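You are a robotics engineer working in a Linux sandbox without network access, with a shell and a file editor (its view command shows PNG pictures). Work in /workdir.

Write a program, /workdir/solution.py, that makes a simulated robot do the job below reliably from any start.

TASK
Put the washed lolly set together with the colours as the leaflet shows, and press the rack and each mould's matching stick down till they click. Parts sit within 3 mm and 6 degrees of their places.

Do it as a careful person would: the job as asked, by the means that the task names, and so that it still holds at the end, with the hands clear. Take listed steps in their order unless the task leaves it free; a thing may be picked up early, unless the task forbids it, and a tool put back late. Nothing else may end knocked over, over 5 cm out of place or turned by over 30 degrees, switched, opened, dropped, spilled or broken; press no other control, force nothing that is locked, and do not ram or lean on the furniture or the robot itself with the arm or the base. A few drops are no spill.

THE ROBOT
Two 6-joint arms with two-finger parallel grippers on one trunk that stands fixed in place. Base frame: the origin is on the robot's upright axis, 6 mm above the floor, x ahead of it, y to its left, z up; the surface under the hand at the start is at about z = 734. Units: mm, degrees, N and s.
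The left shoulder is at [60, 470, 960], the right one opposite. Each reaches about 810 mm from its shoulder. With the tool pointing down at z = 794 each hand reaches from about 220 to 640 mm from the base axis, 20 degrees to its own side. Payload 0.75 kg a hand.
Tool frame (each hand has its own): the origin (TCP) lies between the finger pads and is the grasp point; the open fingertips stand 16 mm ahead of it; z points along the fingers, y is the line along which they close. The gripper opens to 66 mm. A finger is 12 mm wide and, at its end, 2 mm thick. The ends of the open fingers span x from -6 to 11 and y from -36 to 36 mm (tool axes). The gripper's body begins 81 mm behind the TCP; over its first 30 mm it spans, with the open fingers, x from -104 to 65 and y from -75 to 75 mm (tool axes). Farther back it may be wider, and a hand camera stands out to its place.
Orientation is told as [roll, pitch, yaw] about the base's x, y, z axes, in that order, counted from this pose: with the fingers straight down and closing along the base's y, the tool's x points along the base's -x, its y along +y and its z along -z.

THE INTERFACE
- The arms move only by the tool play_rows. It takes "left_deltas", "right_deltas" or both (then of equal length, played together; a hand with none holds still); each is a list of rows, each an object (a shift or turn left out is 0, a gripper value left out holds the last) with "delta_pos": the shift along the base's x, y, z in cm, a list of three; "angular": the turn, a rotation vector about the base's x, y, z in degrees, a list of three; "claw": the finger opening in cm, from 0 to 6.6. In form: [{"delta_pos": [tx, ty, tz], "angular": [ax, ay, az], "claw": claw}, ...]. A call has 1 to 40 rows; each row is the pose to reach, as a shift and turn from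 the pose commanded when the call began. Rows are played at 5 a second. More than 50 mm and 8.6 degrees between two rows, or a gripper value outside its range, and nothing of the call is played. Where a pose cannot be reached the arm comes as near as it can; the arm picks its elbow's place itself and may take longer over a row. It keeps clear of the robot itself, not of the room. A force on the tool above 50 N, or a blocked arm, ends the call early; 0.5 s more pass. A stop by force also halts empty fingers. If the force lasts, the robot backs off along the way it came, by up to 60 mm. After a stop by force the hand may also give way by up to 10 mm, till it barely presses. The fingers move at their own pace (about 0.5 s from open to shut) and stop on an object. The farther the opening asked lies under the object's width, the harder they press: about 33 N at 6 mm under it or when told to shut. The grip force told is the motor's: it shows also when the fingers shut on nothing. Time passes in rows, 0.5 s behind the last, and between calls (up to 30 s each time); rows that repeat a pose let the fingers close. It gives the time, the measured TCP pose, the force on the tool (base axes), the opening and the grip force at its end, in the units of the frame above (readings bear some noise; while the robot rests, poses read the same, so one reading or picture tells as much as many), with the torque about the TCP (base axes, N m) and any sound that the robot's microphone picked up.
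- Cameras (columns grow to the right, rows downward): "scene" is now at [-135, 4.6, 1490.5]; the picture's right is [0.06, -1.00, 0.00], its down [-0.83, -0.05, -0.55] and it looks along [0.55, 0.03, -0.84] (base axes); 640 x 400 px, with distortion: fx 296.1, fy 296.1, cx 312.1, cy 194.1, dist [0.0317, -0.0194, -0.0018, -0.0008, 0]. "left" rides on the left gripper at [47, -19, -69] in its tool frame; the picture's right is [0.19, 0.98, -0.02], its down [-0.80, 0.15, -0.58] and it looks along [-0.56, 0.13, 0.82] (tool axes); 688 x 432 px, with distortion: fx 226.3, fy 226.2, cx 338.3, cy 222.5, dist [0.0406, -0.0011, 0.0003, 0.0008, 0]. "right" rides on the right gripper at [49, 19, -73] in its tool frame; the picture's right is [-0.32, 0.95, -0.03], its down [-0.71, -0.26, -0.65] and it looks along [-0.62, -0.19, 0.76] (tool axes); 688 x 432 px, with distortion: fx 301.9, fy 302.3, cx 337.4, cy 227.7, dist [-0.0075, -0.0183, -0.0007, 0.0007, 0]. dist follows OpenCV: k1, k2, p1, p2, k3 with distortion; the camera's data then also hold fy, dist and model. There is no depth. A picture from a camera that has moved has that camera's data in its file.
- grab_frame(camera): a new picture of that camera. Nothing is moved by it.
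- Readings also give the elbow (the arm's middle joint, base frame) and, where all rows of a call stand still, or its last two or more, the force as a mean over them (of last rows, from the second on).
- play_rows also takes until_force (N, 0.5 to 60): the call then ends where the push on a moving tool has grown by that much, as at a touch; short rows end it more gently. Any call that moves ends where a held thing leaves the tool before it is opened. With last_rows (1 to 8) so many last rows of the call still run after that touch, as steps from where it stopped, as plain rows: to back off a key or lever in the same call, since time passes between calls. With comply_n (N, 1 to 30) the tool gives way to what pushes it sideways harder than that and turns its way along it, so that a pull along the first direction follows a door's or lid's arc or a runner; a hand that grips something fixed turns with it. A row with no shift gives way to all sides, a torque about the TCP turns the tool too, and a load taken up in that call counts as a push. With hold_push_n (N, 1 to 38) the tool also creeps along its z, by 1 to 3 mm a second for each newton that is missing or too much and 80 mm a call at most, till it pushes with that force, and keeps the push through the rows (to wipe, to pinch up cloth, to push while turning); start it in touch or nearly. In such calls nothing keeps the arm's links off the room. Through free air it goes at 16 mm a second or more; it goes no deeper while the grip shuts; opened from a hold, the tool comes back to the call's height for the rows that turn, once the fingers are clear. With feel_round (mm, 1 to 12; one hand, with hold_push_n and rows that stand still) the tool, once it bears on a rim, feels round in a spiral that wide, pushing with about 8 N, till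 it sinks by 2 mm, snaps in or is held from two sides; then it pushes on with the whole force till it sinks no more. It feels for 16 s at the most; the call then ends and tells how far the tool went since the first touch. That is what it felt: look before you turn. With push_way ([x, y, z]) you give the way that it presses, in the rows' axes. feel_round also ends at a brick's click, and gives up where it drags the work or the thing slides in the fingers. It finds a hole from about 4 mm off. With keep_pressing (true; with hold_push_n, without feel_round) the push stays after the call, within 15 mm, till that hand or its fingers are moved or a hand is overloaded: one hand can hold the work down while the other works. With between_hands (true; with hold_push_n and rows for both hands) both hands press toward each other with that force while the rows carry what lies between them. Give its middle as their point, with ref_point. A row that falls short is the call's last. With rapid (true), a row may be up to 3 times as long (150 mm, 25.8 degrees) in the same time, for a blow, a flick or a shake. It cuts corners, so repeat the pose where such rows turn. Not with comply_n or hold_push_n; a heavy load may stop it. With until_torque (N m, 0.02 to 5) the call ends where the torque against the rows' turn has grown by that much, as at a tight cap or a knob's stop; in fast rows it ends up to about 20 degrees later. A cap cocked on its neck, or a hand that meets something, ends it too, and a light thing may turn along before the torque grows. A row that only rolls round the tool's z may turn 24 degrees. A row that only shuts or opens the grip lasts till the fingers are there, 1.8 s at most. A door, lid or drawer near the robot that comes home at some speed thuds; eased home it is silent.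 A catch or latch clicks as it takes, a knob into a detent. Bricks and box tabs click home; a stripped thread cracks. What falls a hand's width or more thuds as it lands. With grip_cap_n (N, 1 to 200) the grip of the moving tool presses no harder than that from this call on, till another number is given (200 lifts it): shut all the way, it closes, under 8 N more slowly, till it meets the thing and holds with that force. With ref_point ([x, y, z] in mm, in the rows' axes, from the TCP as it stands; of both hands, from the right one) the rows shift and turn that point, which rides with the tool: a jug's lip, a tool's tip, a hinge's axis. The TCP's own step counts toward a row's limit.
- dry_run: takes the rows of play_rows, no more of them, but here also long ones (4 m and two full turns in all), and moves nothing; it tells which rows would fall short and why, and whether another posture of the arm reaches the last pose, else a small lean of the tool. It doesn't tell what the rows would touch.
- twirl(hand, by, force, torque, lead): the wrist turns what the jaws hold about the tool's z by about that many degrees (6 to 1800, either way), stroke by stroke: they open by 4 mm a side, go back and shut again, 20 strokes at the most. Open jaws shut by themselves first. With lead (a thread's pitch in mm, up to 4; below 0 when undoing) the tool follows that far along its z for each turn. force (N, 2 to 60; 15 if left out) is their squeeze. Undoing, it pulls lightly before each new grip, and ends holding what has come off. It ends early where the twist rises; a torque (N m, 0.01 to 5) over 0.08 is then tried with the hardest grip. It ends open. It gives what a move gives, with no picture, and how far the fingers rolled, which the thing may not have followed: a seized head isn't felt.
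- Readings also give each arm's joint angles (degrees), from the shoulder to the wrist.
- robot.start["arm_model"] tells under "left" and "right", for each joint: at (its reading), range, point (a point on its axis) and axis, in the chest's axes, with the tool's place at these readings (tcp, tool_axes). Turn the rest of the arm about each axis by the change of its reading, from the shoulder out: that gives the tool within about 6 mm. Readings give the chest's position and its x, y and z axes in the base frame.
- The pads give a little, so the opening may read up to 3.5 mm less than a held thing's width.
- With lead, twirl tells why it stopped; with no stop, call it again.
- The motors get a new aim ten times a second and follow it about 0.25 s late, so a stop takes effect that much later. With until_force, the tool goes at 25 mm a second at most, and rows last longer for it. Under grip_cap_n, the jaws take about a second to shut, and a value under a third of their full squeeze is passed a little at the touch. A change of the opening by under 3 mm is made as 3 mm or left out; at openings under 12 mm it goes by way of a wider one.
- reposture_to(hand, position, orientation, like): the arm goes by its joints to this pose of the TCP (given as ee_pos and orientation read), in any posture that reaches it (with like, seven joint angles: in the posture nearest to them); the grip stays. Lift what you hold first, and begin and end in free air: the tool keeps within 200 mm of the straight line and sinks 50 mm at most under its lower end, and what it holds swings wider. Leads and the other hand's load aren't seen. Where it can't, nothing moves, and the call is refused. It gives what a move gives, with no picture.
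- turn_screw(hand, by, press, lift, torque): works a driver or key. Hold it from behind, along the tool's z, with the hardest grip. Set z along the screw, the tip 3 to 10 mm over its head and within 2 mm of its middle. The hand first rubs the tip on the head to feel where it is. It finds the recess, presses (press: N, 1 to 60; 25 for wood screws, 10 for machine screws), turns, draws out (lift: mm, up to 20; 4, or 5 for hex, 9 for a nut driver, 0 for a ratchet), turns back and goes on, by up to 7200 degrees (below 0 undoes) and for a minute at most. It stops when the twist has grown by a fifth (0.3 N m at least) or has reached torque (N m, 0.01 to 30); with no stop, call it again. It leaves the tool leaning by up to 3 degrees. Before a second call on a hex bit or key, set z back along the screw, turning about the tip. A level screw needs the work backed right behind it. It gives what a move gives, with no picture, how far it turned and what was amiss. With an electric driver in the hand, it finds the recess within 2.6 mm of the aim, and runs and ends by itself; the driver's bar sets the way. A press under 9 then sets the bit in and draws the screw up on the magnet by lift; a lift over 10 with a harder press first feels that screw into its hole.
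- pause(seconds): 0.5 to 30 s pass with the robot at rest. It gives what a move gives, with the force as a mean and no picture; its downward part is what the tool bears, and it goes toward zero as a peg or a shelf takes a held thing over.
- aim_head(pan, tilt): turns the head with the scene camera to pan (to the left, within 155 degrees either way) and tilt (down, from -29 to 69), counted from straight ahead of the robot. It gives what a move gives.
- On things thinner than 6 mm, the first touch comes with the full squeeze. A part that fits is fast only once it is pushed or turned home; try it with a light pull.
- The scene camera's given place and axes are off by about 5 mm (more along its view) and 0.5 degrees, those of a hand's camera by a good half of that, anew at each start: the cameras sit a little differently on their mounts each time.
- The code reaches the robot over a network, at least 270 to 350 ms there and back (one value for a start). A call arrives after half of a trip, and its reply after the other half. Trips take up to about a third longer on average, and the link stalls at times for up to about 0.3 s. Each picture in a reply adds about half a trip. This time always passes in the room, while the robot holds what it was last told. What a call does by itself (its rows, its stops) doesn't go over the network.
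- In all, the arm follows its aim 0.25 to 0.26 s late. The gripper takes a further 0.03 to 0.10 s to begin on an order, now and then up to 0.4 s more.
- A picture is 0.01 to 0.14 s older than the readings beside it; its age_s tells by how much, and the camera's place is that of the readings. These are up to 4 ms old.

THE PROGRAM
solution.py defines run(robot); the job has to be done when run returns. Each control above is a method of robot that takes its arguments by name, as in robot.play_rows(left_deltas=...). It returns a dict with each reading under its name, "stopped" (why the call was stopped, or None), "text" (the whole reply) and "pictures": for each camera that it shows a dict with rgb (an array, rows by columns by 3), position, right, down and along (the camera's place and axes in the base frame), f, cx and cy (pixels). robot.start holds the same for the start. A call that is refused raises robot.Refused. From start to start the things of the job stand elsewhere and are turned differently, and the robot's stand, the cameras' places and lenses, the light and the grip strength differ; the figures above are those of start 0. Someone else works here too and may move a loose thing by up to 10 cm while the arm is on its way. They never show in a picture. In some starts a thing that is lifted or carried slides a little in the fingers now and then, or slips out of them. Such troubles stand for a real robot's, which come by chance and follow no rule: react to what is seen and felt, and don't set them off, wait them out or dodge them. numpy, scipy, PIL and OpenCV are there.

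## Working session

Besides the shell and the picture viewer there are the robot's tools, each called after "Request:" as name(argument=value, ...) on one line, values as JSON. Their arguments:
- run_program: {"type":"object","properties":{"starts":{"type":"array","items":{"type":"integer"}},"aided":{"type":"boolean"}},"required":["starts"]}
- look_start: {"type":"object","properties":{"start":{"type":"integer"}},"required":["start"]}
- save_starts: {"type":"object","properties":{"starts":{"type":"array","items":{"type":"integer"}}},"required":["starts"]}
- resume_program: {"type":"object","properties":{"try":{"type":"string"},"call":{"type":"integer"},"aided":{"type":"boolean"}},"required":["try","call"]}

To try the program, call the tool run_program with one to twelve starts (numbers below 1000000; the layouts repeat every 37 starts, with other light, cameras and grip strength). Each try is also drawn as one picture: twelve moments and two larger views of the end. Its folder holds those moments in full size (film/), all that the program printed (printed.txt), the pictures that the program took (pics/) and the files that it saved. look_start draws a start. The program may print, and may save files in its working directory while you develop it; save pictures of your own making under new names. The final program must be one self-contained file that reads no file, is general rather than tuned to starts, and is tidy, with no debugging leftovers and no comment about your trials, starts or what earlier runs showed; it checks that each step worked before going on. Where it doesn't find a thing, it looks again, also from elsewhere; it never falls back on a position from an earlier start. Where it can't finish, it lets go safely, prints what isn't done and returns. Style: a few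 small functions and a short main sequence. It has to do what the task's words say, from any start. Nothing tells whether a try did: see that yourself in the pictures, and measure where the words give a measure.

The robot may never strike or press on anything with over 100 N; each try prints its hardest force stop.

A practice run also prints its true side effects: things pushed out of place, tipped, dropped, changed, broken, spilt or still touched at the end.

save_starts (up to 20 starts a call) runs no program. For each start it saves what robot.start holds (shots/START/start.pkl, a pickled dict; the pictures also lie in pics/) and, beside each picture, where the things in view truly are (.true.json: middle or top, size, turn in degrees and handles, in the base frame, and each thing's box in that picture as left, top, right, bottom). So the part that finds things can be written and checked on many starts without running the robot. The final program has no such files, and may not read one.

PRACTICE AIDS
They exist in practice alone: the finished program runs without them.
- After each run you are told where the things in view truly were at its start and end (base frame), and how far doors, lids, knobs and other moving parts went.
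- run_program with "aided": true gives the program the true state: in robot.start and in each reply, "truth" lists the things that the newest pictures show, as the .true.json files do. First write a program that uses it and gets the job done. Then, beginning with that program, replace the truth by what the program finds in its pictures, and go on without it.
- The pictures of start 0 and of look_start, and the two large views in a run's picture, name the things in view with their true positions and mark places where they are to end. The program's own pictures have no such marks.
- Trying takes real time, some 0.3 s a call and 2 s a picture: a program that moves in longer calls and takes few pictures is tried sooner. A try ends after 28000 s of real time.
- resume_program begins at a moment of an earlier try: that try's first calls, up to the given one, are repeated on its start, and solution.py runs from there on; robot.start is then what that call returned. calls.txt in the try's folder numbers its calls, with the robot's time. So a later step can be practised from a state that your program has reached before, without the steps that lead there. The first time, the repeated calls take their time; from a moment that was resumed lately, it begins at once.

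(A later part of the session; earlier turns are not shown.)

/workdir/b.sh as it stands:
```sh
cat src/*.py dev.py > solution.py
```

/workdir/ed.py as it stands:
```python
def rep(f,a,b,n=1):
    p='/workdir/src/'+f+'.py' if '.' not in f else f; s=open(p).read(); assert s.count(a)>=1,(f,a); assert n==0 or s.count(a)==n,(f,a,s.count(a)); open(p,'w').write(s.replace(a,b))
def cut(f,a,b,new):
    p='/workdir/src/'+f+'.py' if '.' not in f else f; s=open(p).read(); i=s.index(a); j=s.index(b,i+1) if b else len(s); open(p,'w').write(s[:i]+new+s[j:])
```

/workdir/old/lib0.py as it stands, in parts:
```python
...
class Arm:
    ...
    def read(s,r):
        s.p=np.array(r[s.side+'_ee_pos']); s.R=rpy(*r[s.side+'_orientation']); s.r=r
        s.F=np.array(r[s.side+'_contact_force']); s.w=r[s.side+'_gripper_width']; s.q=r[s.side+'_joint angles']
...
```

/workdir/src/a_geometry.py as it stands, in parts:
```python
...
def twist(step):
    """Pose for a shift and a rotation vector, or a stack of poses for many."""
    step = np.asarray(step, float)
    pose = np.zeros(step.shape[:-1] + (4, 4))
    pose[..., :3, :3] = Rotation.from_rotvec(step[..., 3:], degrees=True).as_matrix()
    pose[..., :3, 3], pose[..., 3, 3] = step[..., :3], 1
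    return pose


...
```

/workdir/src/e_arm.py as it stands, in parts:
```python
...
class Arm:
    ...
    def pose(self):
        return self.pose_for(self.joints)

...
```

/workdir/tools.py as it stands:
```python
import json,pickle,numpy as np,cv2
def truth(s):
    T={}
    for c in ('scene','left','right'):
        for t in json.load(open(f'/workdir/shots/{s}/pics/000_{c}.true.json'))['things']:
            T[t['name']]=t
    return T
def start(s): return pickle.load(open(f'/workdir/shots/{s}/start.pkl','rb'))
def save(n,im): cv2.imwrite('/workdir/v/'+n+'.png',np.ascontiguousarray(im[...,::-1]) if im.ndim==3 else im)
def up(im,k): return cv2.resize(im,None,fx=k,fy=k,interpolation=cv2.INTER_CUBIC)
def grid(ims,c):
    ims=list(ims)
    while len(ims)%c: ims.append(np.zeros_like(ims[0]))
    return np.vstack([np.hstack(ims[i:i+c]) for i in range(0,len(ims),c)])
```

```bash
cd /workdir && cat src/g_find.py src/h_grasp.py
```

```text
# ---------------------------------------------------------------- finding the parts and reading the leaflet

WHOLE_TABLE = (190, -620, 700), (810, 620, 870)


def candidates(bench, views, colour, low, high):
    """What may be moulds or sticks of about this colour within a box."""
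    sure = set()
    for spot in colour_spots(views, colour, (*low[:2], max(low[2], bench.table)), high, 7):
        near = best_views(views, spot + NEARBY, 6, colour)
        upright = shift(*spot[:2], bench.table) @ turn(Z, [0, 90, 45, 135])
        (pose, match), kind = find_near(near, bench.mould.shape, colour, spot, upright), bench.mould
        if match < .75:
            stick = find_near(near, bench.stick.shape, colour, spot, [])
            if stick[1] > match:
                (pose, match), kind = stick, bench.stick
        if match > .35 and moved(pose, kind.shape.middle)[2] > bench.table - 15:
            hue = hue_at(near, moved(pose, kind.shape.core), colour)
            yield Part(kind, pose, (hue, *colour[1:]), match)
            sure |= {kind} if match > .75 and abs(hue_gap(hue, colour)) < .6 else set()
        if len(sure) == 2:
            return


def find_parts(bench, views):
    """The likeliest mould and stick of each colour, by kind and colour name."""
    seen, parts = [], {}
    found = [part for colour in COLOURS.values() for part in candidates(bench, views, colour, *WHOLE_TABLE)]
    for part in sorted(found, key=lambda part: -part.match):
        if all(norm(part.middle() - other.middle()) > 20 for other in seen):
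            seen.append(part)
    for kind in (bench.mould, bench.stick):
        alike = [part for part in seen if part.kind is kind]
        costs = [[min(hue_gap(part.colour[0], colour) ** 2 / 6 - part.match, 0) for part in alike]
                 for colour in COLOURS.values()]
        chosen = {row: alike[i] for row, i in zip(*linear_sum_assignment(costs)) if costs[row][i] < 0}
        for row, (name, colour) in enumerate(COLOURS.items()):
            parts[kind, name] = chosen.get(row, Part(kind, None, colour, 0))
            parts[kind, name].name = f"{name} {kind.name}"
    print('other', [(p.kind.name, round(p.colour[0]), round(float(p.match), 2)) for p in seen if p not in parts.values()][:3])  # dev
    return parts


def area_of(points):
    """Function that tells how far places lie outside the area that these points span on the table."""
    sides = ConvexHull(points[:, :2]).equations
    return lambda places: (places[:, :2] @ sides[:, :2].T + sides[:, 2]).max(1)


def map_clutter(bench, views):
    """Puts what is seen on the table in the place of what was feared there; behind the parts it stays feared."""
    points = relief(views, bench.table)
    points = points[(points[:, 2] > bench.table + 8) & (area_of(bench.stand.points())(points) > 0)]
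    points = points[cKDTree(bench.points()).query(points)[0] > 11]
    points = points[cKDTree(points).query(points, 10)[0][:, -1] < 10]
    walls = (points - np.arange(0, 250, 6)[:, None, None] * Z).reshape(-1, 3)
    walls = np.unique(walls[walls[:, 2] > bench.table].round(), axis=0)
    feared = bench.clutter.data[bench.clutter.data[:, 2] > bench.table + 115]
    feared = feared[area_of(np.vstack([bench.points(), shoulder(1), shoulder(-1)]))(feared) > 35]
    bench.clutter = cKDTree(np.vstack([walls, feared]))


def colour_blots(view, colour, cells):
    """Middles of the patches of a colour on a plane, counted in its cells."""
    _, _, stats, middles = cv2.connectedComponentsWithStats(np.uint8(view.likeness(colour, view.pixels(cells)) > .15))
    return middles[1:][stats[1:, 4] > 12]


def leaflet_readings(view, cells):
    """Orders in which six patches on a plane, one of each colour, form two even rows of three."""
    blots, grid = [colour_blots(view, colour, cells) for colour in COLOURS.values()], np.multiply(HOLES, (1, -1)) / 60
    for last in blots[-1]:
        near = [some[np.argsort(norm(some - last, axis=1))[:2]] for some in blots[:-1]]
        for six in map(np.array, itertools.product(*near, [last])):
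            rows = np.argsort(six[:, 1]).reshape(2, 3)
            order = np.take_along_axis(rows, np.argsort(six[rows, 0]), 1).ravel()
            places = six[order] - six.mean(0)
            axes = np.linalg.pinv(grid) @ places
            pitch = axes[0, 0]
            if 6 < pitch < 26 and np.abs(axes / pitch - np.eye(2)).max() < .45 and (grid @ axes - places).std() < .05 * pitch:
                yield tuple(list(COLOURS)[i] for i in order)


def read_leaflet(bench, views):
    """The colours of the six holes, back row first and from the left, as the leaflet behind the stand shows them."""
    foot = bench.stand.pose[:3, 3] + 190 * X
    cells = foot + lattice([0], np.arange(350, -350, -1.5), np.arange(180, -40, -1.5))[0].transpose(1, 0, 2)
    votes = Counter()
    for some in itertools.chain([views], (look_around(bench, arm, foot + (0, -80, 50), 330, 3) for arm in bench.arms)):
        votes.update(order for view in some for order in set(leaflet_readings(view, cells)))
        print('leaflet', votes)  # dev
        for order, count in votes.most_common(1):
            if count >= max(2, .7 * sum(votes.values())):
                return order
    raise Mishap("the leaflet can't be read")


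def among_parts(bench, views, part):
    """The views with the sight barred by the other moulds and sticks."""
    bodies = [moved(other.pose, other.shape.core[half]) for other in bench.found([part]) if other.colour
              for half in (other.shape.core[:, 2] < -8, other.shape.core[:, 2] >= -8)]
    return [view.behind(bodies) for view in views]


def confirm(bench, part, views, freedom=FLAT):
    """Corrects the pose of a part that should be about where it is thought to be."""
    shape = part.kind.top if part.placed else part.shape
    pose, match = fit(among_parts(bench, views, part), shape, part.pose, part.colour, (8, 5, 4, 3, 1.9, 1.5, 1.5),
                      freedom, shift(*part.middle()))
    print('  see', part.name, len(views), round(match, 2), untwist(inv(part.pose) @ pose), REC.n)  # dev
    if match < (.38 if np.less(apart(pose, part.pose), (3, 6)).all() else .6):
        part.match = 0
        raise Mishap(f"the {part.name} is not where it was")
    bench.update(part, pose)


def recognise(bench, part, views, low, high):
    """Pose and match of what looks most like the part within a box."""
    views, best = among_parts(bench, views, part), (part.pose, 0.0)
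    if views and not part.colour:
        return max((find_flat(views, part.shape, level, FREE) for level in (bench.table, part.pose[2, 3])),
                   key=lambda found: found[1])
    for seen in candidates(bench, views, part.colour, low, high) if views else ():
        if seen.kind is part.kind and abs(hue_gap(seen.colour[0], part.colour)) < .9 and seen.match > best[1]:
            best = seen.pose, seen.match
        if best[1] > .72:
            break
    return best


def search(bench, part):
    """Looks for a part where it was, then round there from higher up, then all over the table."""
    enough = .5 if part.colour else .72
    for distance, count, span in ((190, 3, 70), (330, 4, 190)) if part.pose is not None else ():
        place = part.middle() if bench.holder(part) else np.r_[part.middle()[:2], bench.table + 30]
        place[2] += 60 * (part.placed or bench.rack.placed and area_of(bench.rack.points())(place[None])[0] < 0)
        arm = min((arm for arm in bench.arms if not arm.load), key=lambda arm: norm(shoulder(arm.side) - place))
        views = look_around(bench, arm, place, distance + 70 * (not part.colour), count)
        pose, match = recognise(bench, part, views, place - (span, span, 90), place + (span, span, 90))
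        print('  search', part.name, len(views), round(match, 2), pose[:3, 3], pose[:3, 2], REC.n)  # dev
        if match > enough + .08 * (apart(pose, part.pose)[0] > 15):
            return bench.update(part, pose)
    views = [arm.aligned(view) for arm in bench.arms if not arm.load
             for view in survey_pictures(bench, arm, bench.middle)]
    pose, match = recognise(bench, part, views, *WHOLE_TABLE)
    print('  survey', part.name, len(views), round(match, 2), REC.n)  # dev
    if match < enough:
        raise Mishap(f"the {part.name} can't be found")
    bench.update(part, pose)
    part.match = match


# ---------------------------------------------------------------- grasping and carrying

APPROACH = twist(np.outer([0, -12, -25, -60], np.r_[Z, 0, 0, 0]))  # the hand's way in to a grasp, backwards
SPARE = 16  # by this much the fingers open wider than what they take


def grips(point, rolls, tilts, depth, width, cost, ideal=0, seats=False):
    """Grasps of a point: rolled about the part's axis, and tilted from that axis about the line of closing."""
    return [(shift(*point) @ turn(Z, roll) @ turn(Y, 180 + tilt) @ shift(-PAD, 0, depth - FINGERTIP), width,
             cost + (0 if ideal is None else ((abs(tilt) - ideal) / 20) ** 2), seats and abs(tilt) <= 50)
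            for roll in rolls for tilt in tilts]


class Kind:
    """A kind of part: its shape, what shows of it when seated, how far over its seat it is free, and its grasps."""

    def __init__(self, name, shape, top=None, rise=0, grasps=(), rests=None):
        self.name, self.shape, self.top, self.rise, self.rests = name, shape, top or shape, rise, rests
        self.grasps, self.widths, self.costs, self.seats = [np.array(column) for column in zip(*grasps)] or [None] * 4


def rack_kind(s):
    tabs = [grips((x * s, 0, 16), (90, 270), range(-50, 51, 5), 7, 7 * s, 0, seats=True) for x in (-103, 103)]
    return Kind("rack", Shape(RACK, s, 4), None, 30, sum(tabs, []))


def mould_kind(s):
    grasps = []
    for rolls, collar, body, cost in (((0, 180), 34, 26, 0), ((90, 270), 47, 38.5, 3)):
        grasps += grips((0, 0, 64.5 * s), rolls, range(-80, 81, 10), 5.5, collar * s, cost, seats=True)
        grasps += grips((0, 0, 33 * s), rolls, range(-180, 180, 15), 8, body * s, cost + 3, None)
    return Kind("mould", Shape(MOULD, s), Shape(MOULD, s, 58), 84 * s, grasps, turn(Z, np.arange(0, 360, 30)))


def stick_kind(s):
    grasps = grips((0, 0, 19 * s), (0, 180), range(-100, 101, 10), 9, 12 * s, 0, seats=True)
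    tilts = np.outer((-1, 1), (60, 75, 90, 105, 120, 135, 150, 170)).ravel()
    for z, cost in ((-18, .5), (-28, 0), (-40, 2)):
        grasps += grips((0, 0, z * s), range(0, 360, 20), tilts, 7, 8 * s, cost, 100)
    rests = combined(turn(Z, np.arange(0, 360, 45)), [turn(X, 112), turn(X, -112), turn(Y, 120), turn(Y, -120),
                                                      turn(Y, 65), turn(Y, -65)])
    return Kind("stick", Shape(STICK, s), Shape(STICK, s, 2), 68 * s, grasps, rests)


def strain(joints):
    """Cost of a posture: it grows near the joints' limits."""
    room = leeway(joints)
    return np.where(room > 0, 40 / (np.abs(room) + 4), np.inf)


def reach_costs(bench, arm, poses, widths, lift, without=()):
    """Cost of coming in to each tool pose with open fingers, and of lifting from there; infinite where it can't."""
    joints = arm.joints_for(np.concatenate([poses @ APPROACH[:, None], [shift(*lift) @ poses]]))
    costs = strain(joints).max(0)
    good = np.isfinite(costs)
    if good.any():
        known, clutter = (gaps.min(0) for gaps in bench.gaps(arm.balls(joints[:-1, good], widths[good] + SPARE), without))
        costs[good] += np.where(known > -1, 16 / (np.abs(known + 1) + 1), np.inf) + (8 - clutter).clip(0)
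    return costs


def lift_of(part):
    """The way out for a part: along its own axis where it stands in something, else straight up."""
    return (part.pose[:3, 2] if part.pose[2, 2] > .8 else Z) * 60


def picking_costs(bench, arm, part):
    """Cost of each grasp of a part as it lies; grasps like those tried in vain cost more."""
    poses = part.pose @ part.kind.grasps
    tried = sum(6 * np.exp(-np.square((poses - pose) * (2, 2, 2, .05)).sum((1, 2))) for pose in part.tried)
    return reach_costs(bench, arm, poses, part.kind.widths, lift_of(part)) + part.kind.costs + tried


def placing_costs(bench, arm, part, goals, grasps, widths):
    """Cost of bringing a part to each of the goals with each of the grasps."""
    costs = reach_costs(bench, arm, combined(goals, grasps), np.tile(widths, len(goals)) - SPARE / 2,
                        part.kind.rise * Z, [part])
    return costs.reshape(len(goals), -1)


def seating_costs(bench, arm, part):
    """Cost of seating a part with each of its grasps."""
    kind, costs = part.kind, np.full(len(part.kind.grasps), np.inf)
    costs[kind.seats] = placing_costs(bench, arm, part, part.homes(), kind.grasps[kind.seats], kind.widths[kind.seats]).min(0)
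    return costs + kind.costs


def plan_meeting(bench, giver, part, grasp, width):
    """Cost of handing over a part that is held by this grasp, its pose for that, and the taker's grasp."""
    taker, kind, best = giver.other, part.kind, (np.inf, None, None)
    poses = combined(shift(410, 0, bench.table + 195), ATTITUDES, turn(Z, [0, 180]), shift(*-part.shape.middle))
    giving, onward = giver.joints_for(poses @ grasp @ APPROACH[::3, None]), seating_costs(bench, taker, part)
    hand = moved_balls(grasp, hand_balls(width + SPARE))
    room = gap_between(moved_balls(kind.grasps @ APPROACH[:, None], hand_balls(kind.widths + SPARE)), hand).min(0)
    onward += np.where(room > 5, 30 / np.maximum(room, 5), np.inf)
    for index in np.argsort(onward)[:min(4, np.isfinite(onward).sum())]:
        taking = taker.joints_for(poses @ kind.grasps[index] @ APPROACH[::3, None])
        costs = onward[index] + sum(strain(joints).max(0) + norm(np.nan_to_num(joints[0] - arm.joints), axis=1) / 100
                                    for arm, joints in ((giver, giving), (taker, taking)))
        for i in np.argsort(costs)[:40]:
            if costs[i] >= best[0]:
                break
            balls = np.concatenate([giver.balls(giving[:, i], 66), taker.balls(taking[:, i], 66)])
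            if np.min(bench.gaps(balls, [part])) > 20:
                best = costs[i], poses[i], index
    return best


def plan_fetch(bench, part):
    """Cost, arm and grasp for picking a part up so that this arm or, after handing over, the other can seat it."""
    plans = []
    for arm in bench.arms:
        costs = picking_costs(bench, arm, part)
        direct = costs + seating_costs(bench, arm, part)
        plans.append((direct.min(), arm, direct.argmin(), False))
        for index in np.argsort(costs)[:5]:
            if costs[index] + 12 < min(plan[0] for plan in plans):
                meeting = plan_meeting(bench, arm, part, part.kind.grasps[index], part.kind.widths[index])
                plans.append((costs[index] + 6 + meeting[0], arm, index, True))
                if meeting[0] < np.inf:
                    break
    return min(plans, key=lambda plan: plan[0])


def take(bench, arm, part, index):
    """Closes the fingers on a part, and checks on the way in that it is still there."""
    grasp, width, giver = part.kind.grasps[index], part.kind.widths[index], bench.holder(part)
    arm.claw, views = width + SPARE, [giver.look()] if giver else []
    part.tried.append(part.pose @ grasp)
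    travel(bench, arm, part.pose @ grasp @ APPROACH[-1])
    for stage in (APPROACH[-2], APPROACH[0]):
        views.append(arm.look())
        confirm(bench, part, *((views, FREE) if giver else (views[-1:], FLAT)))
        arm.slide(part.pose @ grasp @ stage, 9)
    arm.settle(part.pose @ grasp, (1.3, 1.3, 1.3, 2, 2, 2))
    arm.grip(0)
    slip = untwist(inv(arm.pose) @ part.pose @ grasp)
    print('  shut', arm.name, part.name, arm.width, round(width, 1), slip, REC.n, REC.t)  # dev
    if not max(width - 7, 3) < arm.width < width + 3:
        part.match = 0
        raise Mishap(f"the fingers have missed the {part.name}")
    arm.load, arm.hold, arm.grasp = part, twist(slip * (1, 0, 1, 0, 1, 0)) @ inv(grasp), index


def let_go(arm):
    arm.load = None
    arm.grip(arm.width + .8 * SPARE)
    back_off(arm)


def back_off(arm):
    """Draws an empty hand back along its fingers, and a loaded one up, as far as the arm can."""
    goal = shift(*lift_of(arm.load)) @ arm.pose if arm.load else arm.pose @ APPROACH[-1]
    poses = between(arm.pose, goal, np.linspace(0, 1, 7))
    for pose in poses[np.cumprod(leeway(arm.joints_for(poses)) > -2, dtype=bool)][-1:]:
        arm.slide(pose)


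def hand_over(bench, giver, part):
    cost, pose, index = plan_meeting(bench, giver, part, inv(giver.hold), giver.width)
    if cost == np.inf:
        raise Mishap(f"the {part.name} can't be handed over")
    print(' meet', round(cost, 1), index, pose[:3, 2])  # dev
    travel(bench, giver, pose @ inv(giver.hold))
    take(bench, giver.other, part, index)
    let_go(giver)


def resting_places(bench, part):
    """Poses in which a part can be put down on free spots of the table, out of the stand's way."""
    spots = lattice(range(330, 600, 20), range(-400, 401, 20), [bench.table + 15]).reshape(-1, 3)
    way = np.vstack([bench.stand.points(), bench.rack.points(), moved(WORKPLACE, bench.stand.shape.points)])
    room = np.min([cKDTree(bench.points([part])).query(spots)[0], bench.clutter.query(spots)[0], area_of(way)(spots)], 0)
    worth = room.clip(0, 65) - (bench.area(spots) + 20).clip(0) / 3 - norm(spots - part.middle(), axis=1) / 30
    rests = part.kind.rests @ shift(*-part.shape.middle)
    rests[:, 2, 3] -= moved(rests, part.shape.points)[..., 2].min(1) + 14
    return combined([shift(*spot) for spot in spots[np.argsort(-worth)[:5]]], rests)


def set_aside(bench, part):
    """Puts a part, from the table or from the hand, down on a free spot."""
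    if part.match < .7:
        search(bench, part)
    goals, kind = resting_places(bench, part), part.kind
    if not bench.holder(part):
        plans = []
        for arm in bench.arms:
            costs = picking_costs(bench, arm, part)
            few = np.argsort(costs)[:12]
            costs = costs[few] + placing_costs(bench, arm, part, goals, kind.grasps[few], kind.widths[few]).min(0)
            plans.append((costs.min(), arm, few[costs.argmin()]))
        pick_up(bench, part, *min(plans, key=lambda plan: plan[0]))
    arm = bench.holder(part)
    goal = easiest(bench, arm, goals)
    travel(bench, arm, shift(z=kind.rise) @ goal @ inv(arm.hold))
    arm.slide(shift(z=10) @ goal @ inv(arm.hold))
    arm.slide(goal @ inv(arm.hold), 4, touching=True)
    let_go(arm)
    part.match, part.tried = 0, []


def pick_up(bench, part, cost, arm, index):
    print(' pick', part.name, arm.name, round(cost, 1), index, (part.pose @ part.kind.grasps[index])[:3, 2:].T.ravel())  # dev
    if cost == np.inf:
        part.match = 0
        raise Mishap(f"the {part.name} is out of the hands' reach")
    take(bench, arm, part, index)
    back_off(arm)


def easiest(bench, arm, goals):
    """The goal to which the arm can best bring its load as it holds it."""
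    costs = placing_costs(bench, arm, arm.load, goals, inv(arm.hold), [arm.width])
    if costs.min() == np.inf:
        arm.grasp = None
        raise Mishap(f"the {arm.load.name} can't be put down as it is held")
    return goals[costs.argmin()]
```

```bash
cd /workdir && cat src/i_build.py src/z_main.py dev.py t7.py off.py
```

```text
# ---------------------------------------------------------------- putting the set together

WORKPLACE = shift(370, 0) @ turn(Z, -90)  # where both arms reach all six holes, with the back row away from the robot
PRESSES = range(4, 41, 4)


def watch(bench, arm, target, avoid):
    """Takes the free hand to where it sees a place from the side, clear of these balls."""
    joints, lines = viewpoints(bench, arm, target, 250)
    costs = norm(lines - unit(np.array([.4, -arm.side, -.7])), axis=1) * 200 + norm(joints - arm.joints, axis=1)
    if not len(costs):
        raise Mishap(f"the {arm.name} hand finds no place to watch from")
    arm.claw = 66
    costs += 30 * (35 - gap_between(arm.balls(joints), avoid)).clip(0)
    travel(bench, arm, arm.pose_for(joints[costs.argmin()]))


def line_up(bench, arm, height, within):
    """Measures the load and what it goes on with both cameras, and brings it to this height over its seat."""
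    part, views = arm.load, [arm.look(), arm.other.look()]
    confirm(bench, part.base, [view.behind([part.points()]) for view in views])
    confirm(bench, part, views, FREE)
    goal = shift(z=height) @ nearest_turn(part.homes()[0], part.pose)
    arm.slide(goal @ inv(arm.hold), 6)
    arm.settle(goal, within, arm.hold)
    return shift(z=-height) @ goal


def bring_over_seat(bench, part):
    """Fetches a part, hands it over if need be, and holds it over its seat while the other hand watches."""
    for known in (part.base, part):
        if known.match < .7:
            search(bench, known)
    if not bench.holder(part):
        *plan, passing = plan_fetch(bench, part)
        pick_up(bench, part, *plan)
        bench.holder(part).grasp = None if passing else plan[2]
    if bench.holder(part).grasp is None:
        hand_over(bench, bench.holder(part), part)
    arm = bench.holder(part)
    poses = twist(np.outer((0, part.kind.rise), np.r_[Z, 0, 0, 0])) @ easiest(bench, arm, part.homes()) @ inv(arm.hold)
    watch(bench, arm.other, part.homes()[0, :3, 3] * (1, 1, 0) + (bench.table + 70 + 40 * bool(part.colour)) * Z,
          np.concatenate(arm.balls(arm.joints_for(poses))))
    travel(bench, arm, poses[1])
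    return arm


def seat_rack(bench, rack):
    arm = bring_over_seat(bench, rack)
    line_up(bench, arm, 17, (1, 1, 2, 1, 1, .5))
    seat = line_up(bench, arm, 14, (.5, .5, 1.5, .7, .7, .25))
    for dx, dy in ((0, 0), *CORNERS):
        arm.slide(shift(2 * dx, 2 * dy, -2) @ seat @ inv(arm.hold), 3, touching=True)
        confirm(bench, rack, [arm.look(), arm.other.look()], FREE)
        print('  rack', untwist(inv(seat) @ rack.pose), arm.force)  # dev
        if norm(rack.points() - moved(seat, rack.shape.points), axis=1).max() < 6:
            let_go(arm)
            rack.placed, rack.pose = True, nearest_turn(seat, WORKPLACE)
            return confirm(bench, rack, [arm.look(), arm.other.look()], FREE)
    raise Mishap("the rack doesn't go onto the pegs")


def press_rack(bench, rack):
    """Presses the rack's middle with shut fingers until it has clicked."""
    if rack.match < .7:
        search(bench, rack)
    if sum(arm.clicks for arm in bench.arms):
        return
    poses = combined(shift(z=5 * bench.scale), SIGHTS, shift(-PAD, 0, -FINGERTIP - 1))
    costs = np.array([reach_costs(bench, arm, rack.pose @ poses, np.full(len(poses), -SPARE), 0 * Z) + 20 * poses[:, 2, 2]
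                      + norm(np.nan_to_num(arm.joints_for(rack.pose @ poses) - arm.joints), axis=1) / 100
                      for arm in bench.arms])
    if costs.min() == np.inf:
        raise Mishap("the rack's middle is out of reach")
    arm, touch = bench.arms[costs.min(1).argmin()], poses[costs.min(0).argmin()]
    travel(bench, arm, rack.pose @ touch @ APPROACH[-1])
    confirm(bench, rack, [arm.look()])
    arm.claw = 0
    arm.slide(shift(z=8) @ rack.pose @ touch)
    arm.slide(rack.pose @ touch, 4, touching=True)
    clicked = arm.clicks or arm.press(PRESSES)
    back_off(arm)
    if not clicked:
        rack.match = 0
        raise Mishap("the rack hasn't clicked")


def seat_mould(bench, mould):
    arm = bring_over_seat(bench, mould)
    seat = line_up(bench, arm, 66 * bench.scale, (1.5, 1.5, 3, 2, 2, 2))
    arm.slide(shift(z=18) @ seat @ inv(arm.hold), 8)
    arm.settle(shift(z=18) @ seat, (1.5, 1.5, 3, 2, 2, 2), arm.hold)
    arm.slide(shift(z=-3) @ seat @ inv(arm.hold), 5, touching=True)
    print('  down', untwist(inv(seat) @ mould.pose), arm.force)  # dev
    if apart(mould.pose, seat)[0] > 8:
        raise Mishap(f"the {mould.name} doesn't go into its hole")
    let_go(arm)
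    check_seated(bench, mould, [arm.look(), arm.other.look()])


def seat_stick(bench, stick):
    arm = bring_over_seat(bench, stick)
    seat, clicks = line_up(bench, arm, 62 * bench.scale, (2, 2, 3, 1.5, 1.5, 2)), arm.clicks
    arm.slide(shift(z=12) @ seat @ inv(arm.hold), 8)
    arm.settle(shift(z=11) @ seat, (.8, .8, 2, 1.5, 1.5, 1.5), arm.hold)
    arm.slide(shift(z=1) @ seat @ inv(arm.hold), 3, touching=True)
    print('  down', untwist(inv(seat) @ stick.pose), arm.force)  # dev
    clicked = arm.clicks > clicks or arm.press(PRESSES)
    print('  pressed', clicked, untwist(inv(seat) @ stick.pose), arm.force)  # dev
    let_go(arm)
    check_seated(bench, stick, [arm.look(), arm.other.look()], 3 if clicked else 1.2)


def check_seated(bench, part, views, tolerance=3):
    """Measures that a mould or stick sits in its place."""
    part.placed = True
    confirm(bench, bench.rack, views)
    confirm(bench, part, views, (12, 12, 12, 1, 1, 3))
    top = shift(z=part.shape.points[part.kind.top.wanted, 2].min())
    miss = untwist(inv(nearest_turn(part.homes()[0], part.pose) @ top) @ part.pose @ top)
    print('SEATED', part.name, miss, REC.n, REC.t)  # dev
    if miss[2] > tolerance or norm(miss[:2]) > 3 or norm(miss[3:]) > 6:
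        part.placed, part.match = False, 0
        raise Mishap(f"the {part.name} doesn't sit right")


def drag_paths(bench):
    """Ways over the table, as poses of the stand, to places nearer the workplace."""
    start, share = bench.stand.pose, np.linspace(0, 1, 12)
    swivel = untwist(inv(start) @ nearest_turn(WORKPLACE, start))[5].clip(-25, 25)
    places = lattice(range(350, 500, 20), range(-160, 161, 20), [start[2, 3]]).reshape(-1, 3)
    for place, angle, bend in itertools.product(places[bench.area(places) < -45], (0, swivel), (1, 3)):
        path = start @ turn(Z, angle * share)
        path[:, :2, 3] += np.c_[share, share ** bend] * (place - start[:3, 3])[:2]
        yield path


def plan_drag(bench):
    """The best way to bring the holes within both arms' reach, and the parts in that way; None if it isn't worth it."""
    def stretch(pose):
        holes = moved(pose, np.insert(HOLES, 2, 0, 1) * bench.scale)
        return np.mean([(norm((holes - shoulder(side))[:, :2], axis=1).max() - 590).clip(0) ** 2 / 900 for side in (1, -1)])

    def swept(path, points):
        outside = (np.abs(moved(inv(path), points)[..., :2]) - bench.stand.shape.points.max(0)[:2]).max(-1)
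        return np.sum(outside.min(0) < np.minimum(outside[0] - 2, 6))

    loose = [(part, moved(part.pose, part.shape.core)) for part in bench.found([bench.stand]) if not part.placed]
    clutter, best = bench.clutter.data[bench.clutter.data[:, 2] <= bench.table + 6], (stretch(bench.stand.pose) - 1.5, None)
    for path in sorted(drag_paths(bench), key=lambda path: stretch(path[-1])):
        if stretch(path[-1]) < best[0]:
            hit = [part for part, points in loose if swept(path, points)]
            cost = stretch(path[-1]) + 6 * len(hit) + swept(path, clutter) / 2
            best = min(best, (cost, (path, hit)), key=lambda plan: plan[0])
    return best[1]


def draw_near(bench, rack):
    """Slides the stand by a tab of the rack to where both arms reach it."""
    if rack.match < .7:
        search(bench, rack)
    path, in_the_way = plan_drag(bench) or (None, [])
    if path is None:
        return
    print(' drag', path[0, :2, 3], path[-1, :2, 3], [part.name for part in in_the_way])  # dev
    for part in in_the_way:
        attempt(bench, set_aside, part, 3)
    path, kind, fixed = path @ rack.seat, rack.kind, [part for part in bench.parts if part.placed] + [bench.stand]
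    costs = np.array([picking_costs(bench, arm, rack) + reach_costs(
        bench, arm, combined(path, kind.grasps), np.tile(kind.widths, len(path)), 0 * Z, fixed).reshape(len(path), -1).max(0)
        for arm in bench.arms])
    if costs.min() == np.inf:
        raise Mishap("the rack's tabs are out of reach")
    arm = bench.arms[costs.min(1).argmin()]
    take(bench, arm, rack, costs.min(0).argmin())
    try:
        arm.swing(arm.joints_for(shift(z=-1) @ path @ inv(arm.hold)), .4, touching=True)
    finally:
        let_go(arm)
        bench.update(rack, rack.pose)
    rack.tried = []
    search(bench, rack)


def recover(bench):
    """After a mishap: notes what has slipped out, and brings the hands clear."""
    for arm in bench.arms:
        part, arm.load = arm.load, None
        arm.grip(0 if part else max(arm.claw, arm.width + SPARE * (arm.claw == 0)))
        if part and arm.width > 2.5:
            arm.load = part
        elif part:
            part.match = 0
    for arm in sorted(bench.arms, key=lambda arm: bool(arm.load)):
        if route_gaps(bench, arm, arm.joints[None])[0] < 15:
            back_off(arm)


def attempt(bench, step, part, tries=5):
    """Tries a step until it works; if it doesn't, leaves the hands empty. Tells whether it worked."""
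    print('STEP', step.__name__, part.name, REC.n, REC.t); dump(f'at{REC.n}', bench=bench)  # dev
    for count in range(tries + 3):
        try:
            if count:
                recover(bench)
            if count < tries:
                if not (part.placed and step in (seat_rack, seat_mould, seat_stick)):
                    step(bench, part)
                return True
            if bench.holder(part):
                set_aside(bench, part)
            return False
        except Mishap as mishap:
            print(mishap)
            print('  ^MISHAP', REC.n, REC.t); dump(f'mis{REC.n}', bench=bench)  # dev
    raise Mishap(f"the {part.name} can't be put down")


# ---------------------------------------------------------------- the job


def look_at_everything(bench):
    """Finds the parts and what else stands there, and gives each part its seat as the leaflet shows."""
    rack, views = take_bearings(bench)
    dump('look', bench=bench, views=views, scene=bench.overview(), rack=rack)  # dev
    understand(bench, rack, views)


def understand(bench, rack, views):
    scale, stand = bench.scale, Kind("stand", Shape(STAND, bench.scale, 4))
    pose, match = find_flat(views, stand.shape, bench.table)
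    bench.stand, bench.rack = Part(stand, pose, None, match), Part(rack_kind(scale), rack)
    bench.rack.base, bench.rack.seat = bench.stand, shift(z=59.8 * scale)
    bench.mould, bench.stick = mould_kind(scale), stick_kind(scale)
    parts = find_parts(bench, views)
    bench.parts = [bench.stand, bench.rack, *parts.values()]
    print([(p.name, round(float(p.match), 2)) for p in bench.parts])  # dev
    bench.spread = bench.points()
    map_clutter(bench, views)
    order = read_leaflet(bench, views)
    bench.moulds, bench.sticks = ([parts[kind, name] for name in order] for kind in (bench.mould, bench.stick))
    for hole, mould, stick in zip(np.multiply(HOLES, scale), bench.moulds, bench.sticks):
        mould.base, mould.seat = bench.rack, shift(*hole, -51.7 * scale)
        stick.base, stick.seat = bench.rack, shift(*hole, 18 * scale)


def mount_rack(bench):
    rack = bench.rack
    for part in bench.found([bench.stand, rack]):
        if min(area_of(base.points())(part.points()).min() for base in (bench.stand, rack)) < -2:
            attempt(bench, set_aside, part, 3)
    if not attempt(bench, seat_rack, rack, 8):
        raise Mishap("the rack is not on the stand")
    attempt(bench, draw_near, rack, 3)
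    if not attempt(bench, press_rack, rack, 3):
        raise Mishap("the rack is not clicked home")
    search(bench, rack)


def fill(bench, step, parts):
    """Seats the parts row by row, the handiest first; those that fail get another turn when the rest are in."""
    for row in (parts[:3], parts[3:], parts, parts):
        waiting = [part for part in row if not part.placed]
        if waiting:
            attempt(bench, draw_near, bench.rack, 2)
        while waiting:
            waiting.sort(key=lambda part: np.inf if part.pose is None else
                         min(picking_costs(bench, arm, part).min() for arm in bench.arms))
            attempt(bench, step, waiting.pop(0), 4)


def run(robot):
    bench = Bench(robot)
    try:
        look_at_everything(bench)
        mount_rack(bench)
        fill(bench, seat_mould, bench.moulds)
        fill(bench, seat_stick, [stick for stick, mould in zip(bench.sticks, bench.moulds) if mould.placed])
    except Mishap as mishap:
        print("Stopped:", mishap)
    recover(bench)
    for arm in bench.arms:
        travel(bench, arm, arm.rest)
    missing = [part.name for part in bench.parts[1:] if not part.placed]
    print("Not in place: " + ", ".join(missing) if missing else "The lolly set is put together.")

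# ---- development harness
import pickle as _pk, sys as _sys, time as _time, traceback as _tb, zlib as _zl
class Recorder:
    def __init__(s,robot):
        s._r=robot; s.start=robot.start; s.Refused=robot.Refused; s.f=open('rec.pkl','wb'); s.n=0; s.t=0; s.truth={}; s._put('start',{},robot.start)
    def _put(s,name,kw,r):
        if isinstance(r,dict):
            s.t=r.get('t',s.t)
            for t in r.get('truth',[]): s.truth[t['name']]=t
            r=dict(r); r['pictures']={c:{k:v for k,v in p.items() if k!='rgb'} for c,p in r['pictures'].items()}
        _pk.dump((name,kw,r,s.n),s.f); s.f.flush()
    def __getattr__(s,name):
        def call(**kw):
            s.n+=1
            try: r=getattr(s._r,name)(**kw)
            except s.Refused as e:
                s._put(name,kw,str(e)); print('REFUSED',name,e); raise
            s._put(name,kw,r)
            if name not in('grab_frame','dry_run'):
                extra=[l for l in r['text'].split('\n') if not l.startswith(('left_','right_','chest','head','t:')) and 'joints allow' not in l]
                if extra or r['stopped']: print(f'   [{s.n} t{s.t}]',r['stopped'],extra)
            return r
        return call
class _P(_pk.Pickler):
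    def persistent_id(s,o):
        if isinstance(o,Recorder): return ('robot',)
        if isinstance(o,type) and o.__name__ in ('View','Arm','Bench','Part','Shape','Loft','Kind'): return ('class',o.__name__)
        if isinstance(o,np.ndarray) and o.size>200000 and o.shape[1:2] in((688,),(640,)):
            return ('png',o.dtype.str,cv2.imencode('.png',np.uint16(o*4+.5) if o.dtype==np.float32 else o)[1].tobytes())
def dump(name,**kw):
    with open(name+'.pkl','wb') as f: _P(f).dump(kw)
_run=run
def run(robot):
    global REC
    np.set_printoptions(precision=2,suppress=True,linewidth=200)
    out=_sys.stdout; _sys.stdout=open('log.txt','w',buffering=1); t=_time.time(); c=_time.process_time()
    REC=Recorder(robot)
    try: _run(REC)
    except Exception: _tb.print_exc(file=_sys.stdout); print('CRASH',_tb.format_exc()[-300:],file=out)
    finally: _sys.stdout.close(); _sys.stdout=out
    print('real %.0f cpu %.0f'%(_time.time()-t,_time.process_time()-c), open('log.txt').read()[-150:].split('\n')[-2:])
from off import *
RUNS=sorted(os.path.basename(os.path.dirname(f)) for f in glob.glob('runs/02[01]*/look.pkl'))
import io,contextlib
for run in RUNS[int(sys.argv[1])::2]:
    f=f'runs/{run}/bench.pkl'
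    if not os.path.exists(f):
        d=load(run,'look'); b=d['bench']; V=d['views']; rack,st,_=pickle.load(open(f'runs/{run}/res.pkl','rb'))
        pts=moved(rack,lattice(np.arange(-80,81,10),[-54,-6,6,54],[5]).reshape(-1,3)*b.scale)
        for W in (V[:24],V[24:]):
            g=white_balance(W,pts)
            for v in W: v.balance=g
        class R: start=start(0)
        b.clutter=Bench(R).clutter
        with contextlib.redirect_stdout(io.StringIO()): understand(b,rack,V)
        pickle.dump(b,open(f,'wb'))
    b=pickle.load(open(f,'rb')); t=time.time()
    K={'rack':rack_kind(b.scale),'mould':mould_kind(b.scale),'stick':stick_kind(b.scale)}
    for p in b.parts[1:]: p.kind=K[p.kind.name]
    def show(p):
        if p.pose is None: return p.name[0]+'?'
        c,a,i,h=plan_fetch(b,p); return f"{p.name[0]}{a.name[0].upper()}{c:.0f}{'h'*h}"
    o=[run[9:]]+['ON:'+p.name for p in b.found([b.stand,b.rack]) if min(area_of(x.points())(p.points()).min() for x in (b.stand,b.rack))<-2]+[show(b.rack)]
    b.rack.placed=True; b.rack.pose=nearest_turn(b.rack.homes()[0],WORKPLACE); b.update(b.rack,b.rack.pose)
    for row in (b.moulds[:3],b.moulds[3:],b.sticks[:3],b.sticks[3:]):
        pl=plan_drag(b)
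        if pl:
            o.append(f"[{pl[0][-1,0,3]:.0f},{pl[0][-1,1,3]:.0f} {' '.join(p.name for p in pl[1])}]")
            for p in pl[1]: p.pose=resting_places(b,p)[0]; o.append(str(p.pose[:2,3].round()))
            b.update(b.rack,pl[0][-1]@b.rack.seat)
        row=list(row)
        while row:
            row.sort(key=lambda p:np.inf if p.pose is None else min(picking_costs(b,a,p).min() for a in b.arms)); p=row.pop(0); o.append(show(p)); p.placed=True; p.pose=p.homes()[0]
        o.append('|')
    print(' '.join(o),round(time.time()-t),flush=True)
import pickle,sys,glob,os,time
from tools import *
for f in sorted(glob.glob('/workdir/src/*.py')): exec(compile(open(f).read(),f,'exec'))
np.set_printoptions(precision=2,suppress=True,linewidth=220)
def rgb(v): return np.uint8(v.image.clip(0,255))
def draw(v,sh,P,size=300,pad=16):
    pts,_,_,out=sh.outline(moved(inv(P),v.pose[:3,3])); u=v.pixels(moved(P,pts)); ok=(u>0).all(1)&(u<v.free.shape[::-1]).all(1)
    if ok.sum()<2: return np.zeros((size,size,3),'u1')
    c=(u[ok].max(0)+u[ok].min(0))/2; k=size/(np.ptp(u[ok],axis=0).max()+pad)
    A=np.array([[k,0,size/2-k*c[0]],[0,k,size/2-k*c[1]]]); im=cv2.warpAffine(rgb(v),A,(size,size),flags=cv2.INTER_CUBIC)
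    for p,o,b in zip(u*k+A[:,2],out,v.shows(moved(P,pts))): cv2.circle(im,tuple(np.round(p*8).clip(-1e5,1e5).astype(int)),6,(128,128,128) if not b else (0,255,255) if o else (255,0,255),-1,cv2.LINE_AA,3)
    return im
def label(im,t): cv2.putText(im,t,(2,14),0,.45,(255,255,255),1,cv2.LINE_AA); return im
class _U(pickle.Unpickler):
    def persistent_load(s,p):
        if p[0]=='robot': return None
        if p[0]=='class': return globals()[p[1]]
        a=cv2.imdecode(np.frombuffer(p[2],'u1'),-1); return np.float32(a)/4 if 'f' in p[1] else a
def load(run,name): return _U(open(f'/workdir/runs/{run}/{name}.pkl','rb')).load()
def recs(run):
    f=open(f'/workdir/runs/{run}/rec.pkl','rb')
    while 1:
        try: yield pickle.load(f)
        except EOFError: break
```

```bash
cd /workdir && export OMP_NUM_THREADS=1 OPENBLAS_NUM_THREADS=1 && python - <<'E'
from ed import *
rep('src/a_geometry.py','''    pose = np.zeros(step.shape[:-1] + (4, 4))
    pose[..., :3, :3] = Rotation.from_rotvec(step[..., 3:], degrees=True).as_matrix()
    pose[..., :3, 3], pose[..., 3, 3] = step[..., :3], 1
    return pose''','''    poses = np.tile(np.eye(4), (step.size // 6, 1, 1))
    poses[:, :3, :3] = Rotation.from_rotvec(step.reshape(-1, 6)[:, 3:], degrees=True).as_matrix()
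    poses[:, :3, 3] = step.reshape(-1, 6)[:, :3]
    return poses.reshape(step.shape[:-1] + (4, 4))''')
E
(timeout 560 python t7.py 0 > a.txt 2>&1 & timeout 560 python t7.py 1 > b.txt 2>&1; wait); cat a.txt b.txt
```

```text
0 rL6 [350,40 ] pL6 oL6 bL8 | rL6 yL6 gL27 | oR8 pR18h bR25h | yR17h rR7 g? | 7
1 ON:red stick rL6 [350,20 yellow stick] [430. 241.] pL6 yL6 rL8 | oL6 gL9 bLinf | yL17h rR7 pR21h | oR17h gR12 bR17h | 10
21 rL6 [350,40 green stick] [510. 341.] bL7 pL6 oL8 | gL6 yL5 rL10 | oR16h bR17h pLinf | gL17h yR8 rR31h | 9
27 rR5 [350,-60 ] oL9 gL18 bR12 | rL9 yR6 pR30 | [370,0 ] bR17h gR6 oR18h | rR18h pR17h yR19h | 8
34 rR7 [350,-80 ] rL11 bL8 gL9 | [370,20 ] pL6 yL7 oL20 | rR18h bR18h gLinf | yR17h oR20h pR22h | 10
36 rR7 [370,60 ] bL7 oL8 pL37 | [350,-20 ] gL6 rL18 yL12 | oR17h bR19h pR9 | yR18h gR19h r? | 7
13 ON:blue stick rL5 [370,80 ] oL6 pL5 bL19 | rL6 gL7 yL14 | bR22h oR23h pR23h | gR19h yR20h rR24h | 11
19 rL7 [350,0 green mould] [550. 220.] rL8 gL7 bL9 | oL7 yL6 pL40 | gR20h bR21h rR27h | pR17h yR18h oR19h | 11
22 rR5 [350,-20 ] oL15 gL14 rL46h | pL6 yL6 bL7 | gLinf oLinf rLinf | pR17h bR17h yR20h | 9
30 rL6 [350,60 ] pL6 bL45 oR55 | gL6 rL8 yL8 | bR17h oR17h pR17h | gR17h yR18h rR18h | 10
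35 rR5 [350,20 ] rL6 oL8 bL24 | pL5 yL6 gL15 | rR16h oR17h bR19h | yR16h pR17h gR20h | 10
4 rL10 [350,-20 orange mould] [390. 200.] oL7 bL6 gL9 | rL7 pL7 yLinf | bR17h oR18h gR6 | pR17h rR19h yR18h | 7
```

```bash
cd /workdir && sh b.sh && python -c "import ast;ast.parse(open('solution.py').read())" && echo ok
```

```text
ok
```

Request:
run_program(starts=[0])

```text
start 0: the program ran to its end; ended at 737 s after 363 calls; force stops 0; side effects: none; picture: runs/022_start0/film.png
truly, at the start (base frame, mm): lolly stand middle [547.0, 101.0, 768.0], turned -96.0 degrees; yellow lolly mould middle [311.0, 298.0, 768.0], turned -173.0 degrees; green lolly mould middle [656.0, 429.0, 767.0], turned -172.0 degrees; red lolly mould middle [471.0, 340.0, 768.0], turned -12.0 degrees; purple lolly mould middle [407.0, 320.0, 768.0], turned -59.0 degrees; orange lolly mould middle [551.0, 265.0, 768.0], turned -140.0 degrees; blue lolly mould middle [632.0, 346.0, 768.0], turned -94.0 degrees; lolly rack middle [372.0, 148.0, 746.0], turned 99.0 degrees; yellow lolly stick middle [312.0, -110.0, 754.0], turned 40.0 degrees; green lolly stick middle [596.0, -132.0, 754.0], turned -38.0 degrees; red lolly stick middle [532.0, -94.0, 780.0], turned 54.0 degrees; purple lolly stick middle [605.0, -203.0, 752.0], turned -153.0 degrees; orange lolly stick middle [476.0, -191.0, 768.0], turned 13.0 degrees; blue lolly stick middle [343.0, -186.0, 754.0], turned -125.0 degrees; pump collar middle [400.0, 431.0, 750.0], turned 91.0 degrees; pump barrel middle [567.0, 517.0, 789.0], turned -117.0 degrees
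truly, at the end (base frame, mm): lolly stand middle [372.0, 36.0, 768.0], turned -89.0 degrees; yellow lolly mould middle [311.0, 298.0, 768.0], turned -173.0 degrees; green lolly mould middle [656.0, 429.0, 767.0], turned -172.0 degrees; red lolly mould middle [471.0, 340.0, 768.0], turned -12.0 degrees; purple lolly mould middle [400.0, 94.0, 776.0], turned 92.0 degrees; orange lolly mould middle [551.0, 265.0, 768.0], turned -140.0 degrees; blue lolly mould middle [632.0, 346.0, 768.0], turned -94.0 degrees; lolly rack middle [372.0, 36.0, 805.0], turned 91.0 degrees; yellow lolly stick middle [312.0, -110.0, 754.0], turned 40.0 degrees; orange lolly stick middle [476.0, -191.0, 768.0], turned 13.0 degrees; blue lolly stick middle [343.0, -186.0, 754.0], turned -125.0 degrees; stick block middle [460.0, -134.0, 748.0], turned -89.0 degrees; pump collar middle [400.0, 431.0, 750.0], turned 91.0 degrees; lolly set leaflet middle [772.0, 46.0, 867.0], turned -91.0 degrees; crank grip middle [507.0, -329.0, 748.0], turned 126.0 degrees; drive plate middle [403.0, -393.0, 762.0], turned -81.0 degrees
CRASH y", line 308, in fit
    slopes, step, stiffness = (errors[1:] - errors[0]) * 100, np.zeros(6), np.diag((3 * reach / freedom) ** 2)
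                                                                                    ~~~~~~~~~~^~~~~~~~~
TypeError: unsupported operand type(s) for /: 'int' and 'tuple'

real 646 cpu 100 ["TypeError: unsupported operand type(s) for /: 'int' and 'tuple'", '']
```

```bash
cd /workdir && cat runs/022_start0/log.txt | cut -c1-260
```

```text
CAL [15, 10] [0.61 0.82 0.94 1.11 1.43 0.61] [ 4.2  11.5  -4.55  0.21 -2.84]
other [('mould', 96, 0.53), ('mould', 100, 0.49), ('stick', 100, 0.42)]
[('stand', 0.9), ('rack', 1.0), ('red mould', 0.93), ('orange mould', 0.94), ('yellow mould', 0.94), ('green mould', 0.67), ('blue mould', 0.85), ('purple mould', 0.88), ('red stick', 0.81), ('orange stick', 0.91), ('yellow stick', 0.92), ('green stick', 0.64)
leaflet Counter({('purple', 'orange', 'blue', 'yellow', 'green', 'red'): 8})
STEP seat_rack rack 82 152.7
 pick rack left 5.5 73 [  0.    -0.    -1.   353.6  250.57 758.45]
  see rack 1 0.99 [-0.16  0.16  0.   -0.    0.   -0.01] 84
  see rack 1 0.97 [ 0.05 -0.07  0.    0.    0.    0.03] 86
  shut left rack 6.8 6.8 [ 0.56 -0.15  1.08 -0.13  0.3  -0.04] 88 194.8
  see stand 2 0.0 [0. 0. 0. 0. 0. 0.] 94
the stand is not where it was
  ^MISHAP 94 212.5
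  search stand 3 0.48 [540.04 109.66 734.24] [ 0.01 -0.    1.  ] 102
  search stand 4 0.67 [542.36 105.11 733.07] [-0.  0.  1.] 110
  survey stand 13 0.57 136
the stand can't be found
  ^MISHAP 136 296.2
  search stand 3 0.45 [595.38 104.46 731.45] [-0.01  0.01  1.  ] 144
  search stand 4 0.66 [542.62 105.11 732.87] [-0.  0.  1.] 152
  survey stand 13 0.53 178
the stand can't be found
  ^MISHAP 178 378.1
  search stand 3 0.45 [716.45  61.88 734.69] [0.03 0.02 1.  ] 186
  search stand 4 0.67 [542.23 105.16 732.95] [-0.  0.  1.] 194
  survey stand 13 0.55 220
the stand can't be found
  ^MISHAP 220 459.4
  search stand 3 0.52 [723.86  65.63 732.29] [ 0.08 -0.    1.  ] 228
  search stand 4 0.67 [542.07 105.11 733.09] [ 0. -0.  1.] 236
  survey stand 13 0.56 262
the stand can't be found
  ^MISHAP 262 540.6
  search stand 3 0.53 [540.01 103.59 732.98] [-0.01  0.    1.  ] 271
  search stand 4 0.8 [542.1  105.19 732.7 ] [0. 0. 1.] 279
  see stand 2 0.92 [ 0.27 -0.29  0.   -0.    0.    0.01] 283
  see rack 2 0.96 [-0.25 -0.2   0.01  0.2  -0.26  0.15] 283
  see stand 2 0.91 [ 0.02  0.03 -0.   -0.    0.    0.01] 286
  see rack 2 0.98 [ 0.66  0.28 -0.38 -0.12 -0.1   0.01] 286
  see rack 2 0.95 [-0.29  0.04  0.66  0.16  0.41 -0.05] 298
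  rack [-0.14  0.2   2.84 -0.    0.66 -0.07] [ 5.4 -2.6  6.1]
  see rack 2 0.98 [-0.32 -0.72  2.92  0.16  0.09 -0.1 ] 302
STEP draw_near rack 302 616.3
 drag [541.89 105.91] [350.  40.] []
  see rack 1 0.98 [ 0.08 -0.16 -0.   -0.   -0.    0.02] 304
  see rack 1 0.95 [ 0.1  -0.3  -0.    0.    0.   -0.08] 306
  shut left rack 6.8 6.8 [-0.92  0.79 -3.14  0.18  0.58 -0.2 ] 316 636.8
  search rack 3 0.97 [367.9   38.95 793.45] [ 0. -0.  1.] 326
STEP press_rack rack 326 662.4
  see rack 1 0.97 [ 0.19  0.03  0.    0.    0.   -0.  ] 328
   [333 t676.3] None ['heard: snap']
  search rack 3 0.96 [367.94  38.91 792.07] [0.01 0.   1.  ] 341
STEP draw_near rack 341 691.0
STEP seat_mould purple mould 341 691.0
 pick purple mould left 5.8 25 [  0.     0.    -1.   402.39 321.31 807.5 ]
  see purple mould 1 0.84 [ 0.11 -0.21 -0.    0.   -0.    0.03] 343
  see purple mould 1 0.77 [-0.17  0.01  0.    0.   -0.    0.02] 345
  shut left purple mould 29.5 33.0 [ 0.69  0.16 -0.97  0.24  0.28  0.23] 349 707.2
  see rack 2 0.99 [-0.07  0.11  0.    0.   -0.    0.11] 354
  see purple mould 2 0.77 [-0.51  0.63 -0.02  0.65  0.04 -0.51] 354
  down [ 1.21  0.03  0.41  0.27 -0.34 -0.1 ] [-3.6  3.6  6.7]
  see rack 2 0.98 [-0.32  0.09  0.   -0.    0.   -0.03] 363
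Traceback (most recent call last):
  File "solution.py", line 1679, in run
    try: _run(REC)
         ~~~~^^^^^
  File "solution.py", line 1632, in run
    fill(bench, seat_mould, bench.moulds)
    ~~~~^^^^^^^^^^^^^^^^^^^^^^^^^^^^^^^^^
  File "solution.py", line 1624, in fill
    attempt(bench, step, waiting.pop(0), 4)
    ~~~~~~~^^^^^^^^^^^^^^^^^^^^^^^^^^^^^^^^
  File "solution.py", line 1563, in attempt
    step(bench, part)
    ~~~~^^^^^^^^^^^^^
  File "solution.py", line 1453, in seat_mould
    check_seated(bench, mould, [arm.look(), arm.other.look()])
    ~~~~~~~~~~~~^^^^^^^^^^^^^^^^^^^^^^^^^^^^^^^^^^^^^^^^^^^^^^
  File "solution.py", line 1473, in check_seated
    confirm(bench, part, views, (12, 12, 12, 1, 1, 3))
    ~~~~~~~^^^^^^^^^^^^^^^^^^^^^^^^^^^^^^^^^^^^^^^^^^^
  File "solution.py", line 1092, in confirm
    pose, match = fit(among_parts(bench, views, part), shape, part.pose, part.colour, (8, 5, 4, 3, 1.9, 1.5, 1.5),
                  ~~~^^^^^^^^^^^^^^^^^^^^^^^^^^^^^^^^^^^^^^^^^^^^^^^^^^^^^^^^^^^^^^^^^^^^^^^^^^^^^^^^^^^^^^^^^^^^^
  File "solution.py", line 308, in fit
    slopes, step, stiffness = (errors[1:] - errors[0]) * 100, np.zeros(6), np.diag((3 * reach / freedom) ** 2)
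                                                                                    ~~~~~~~~~~^~~~~~~~~
TypeError: unsupported operand type(s) for /: 'int' and 'tuple'
```

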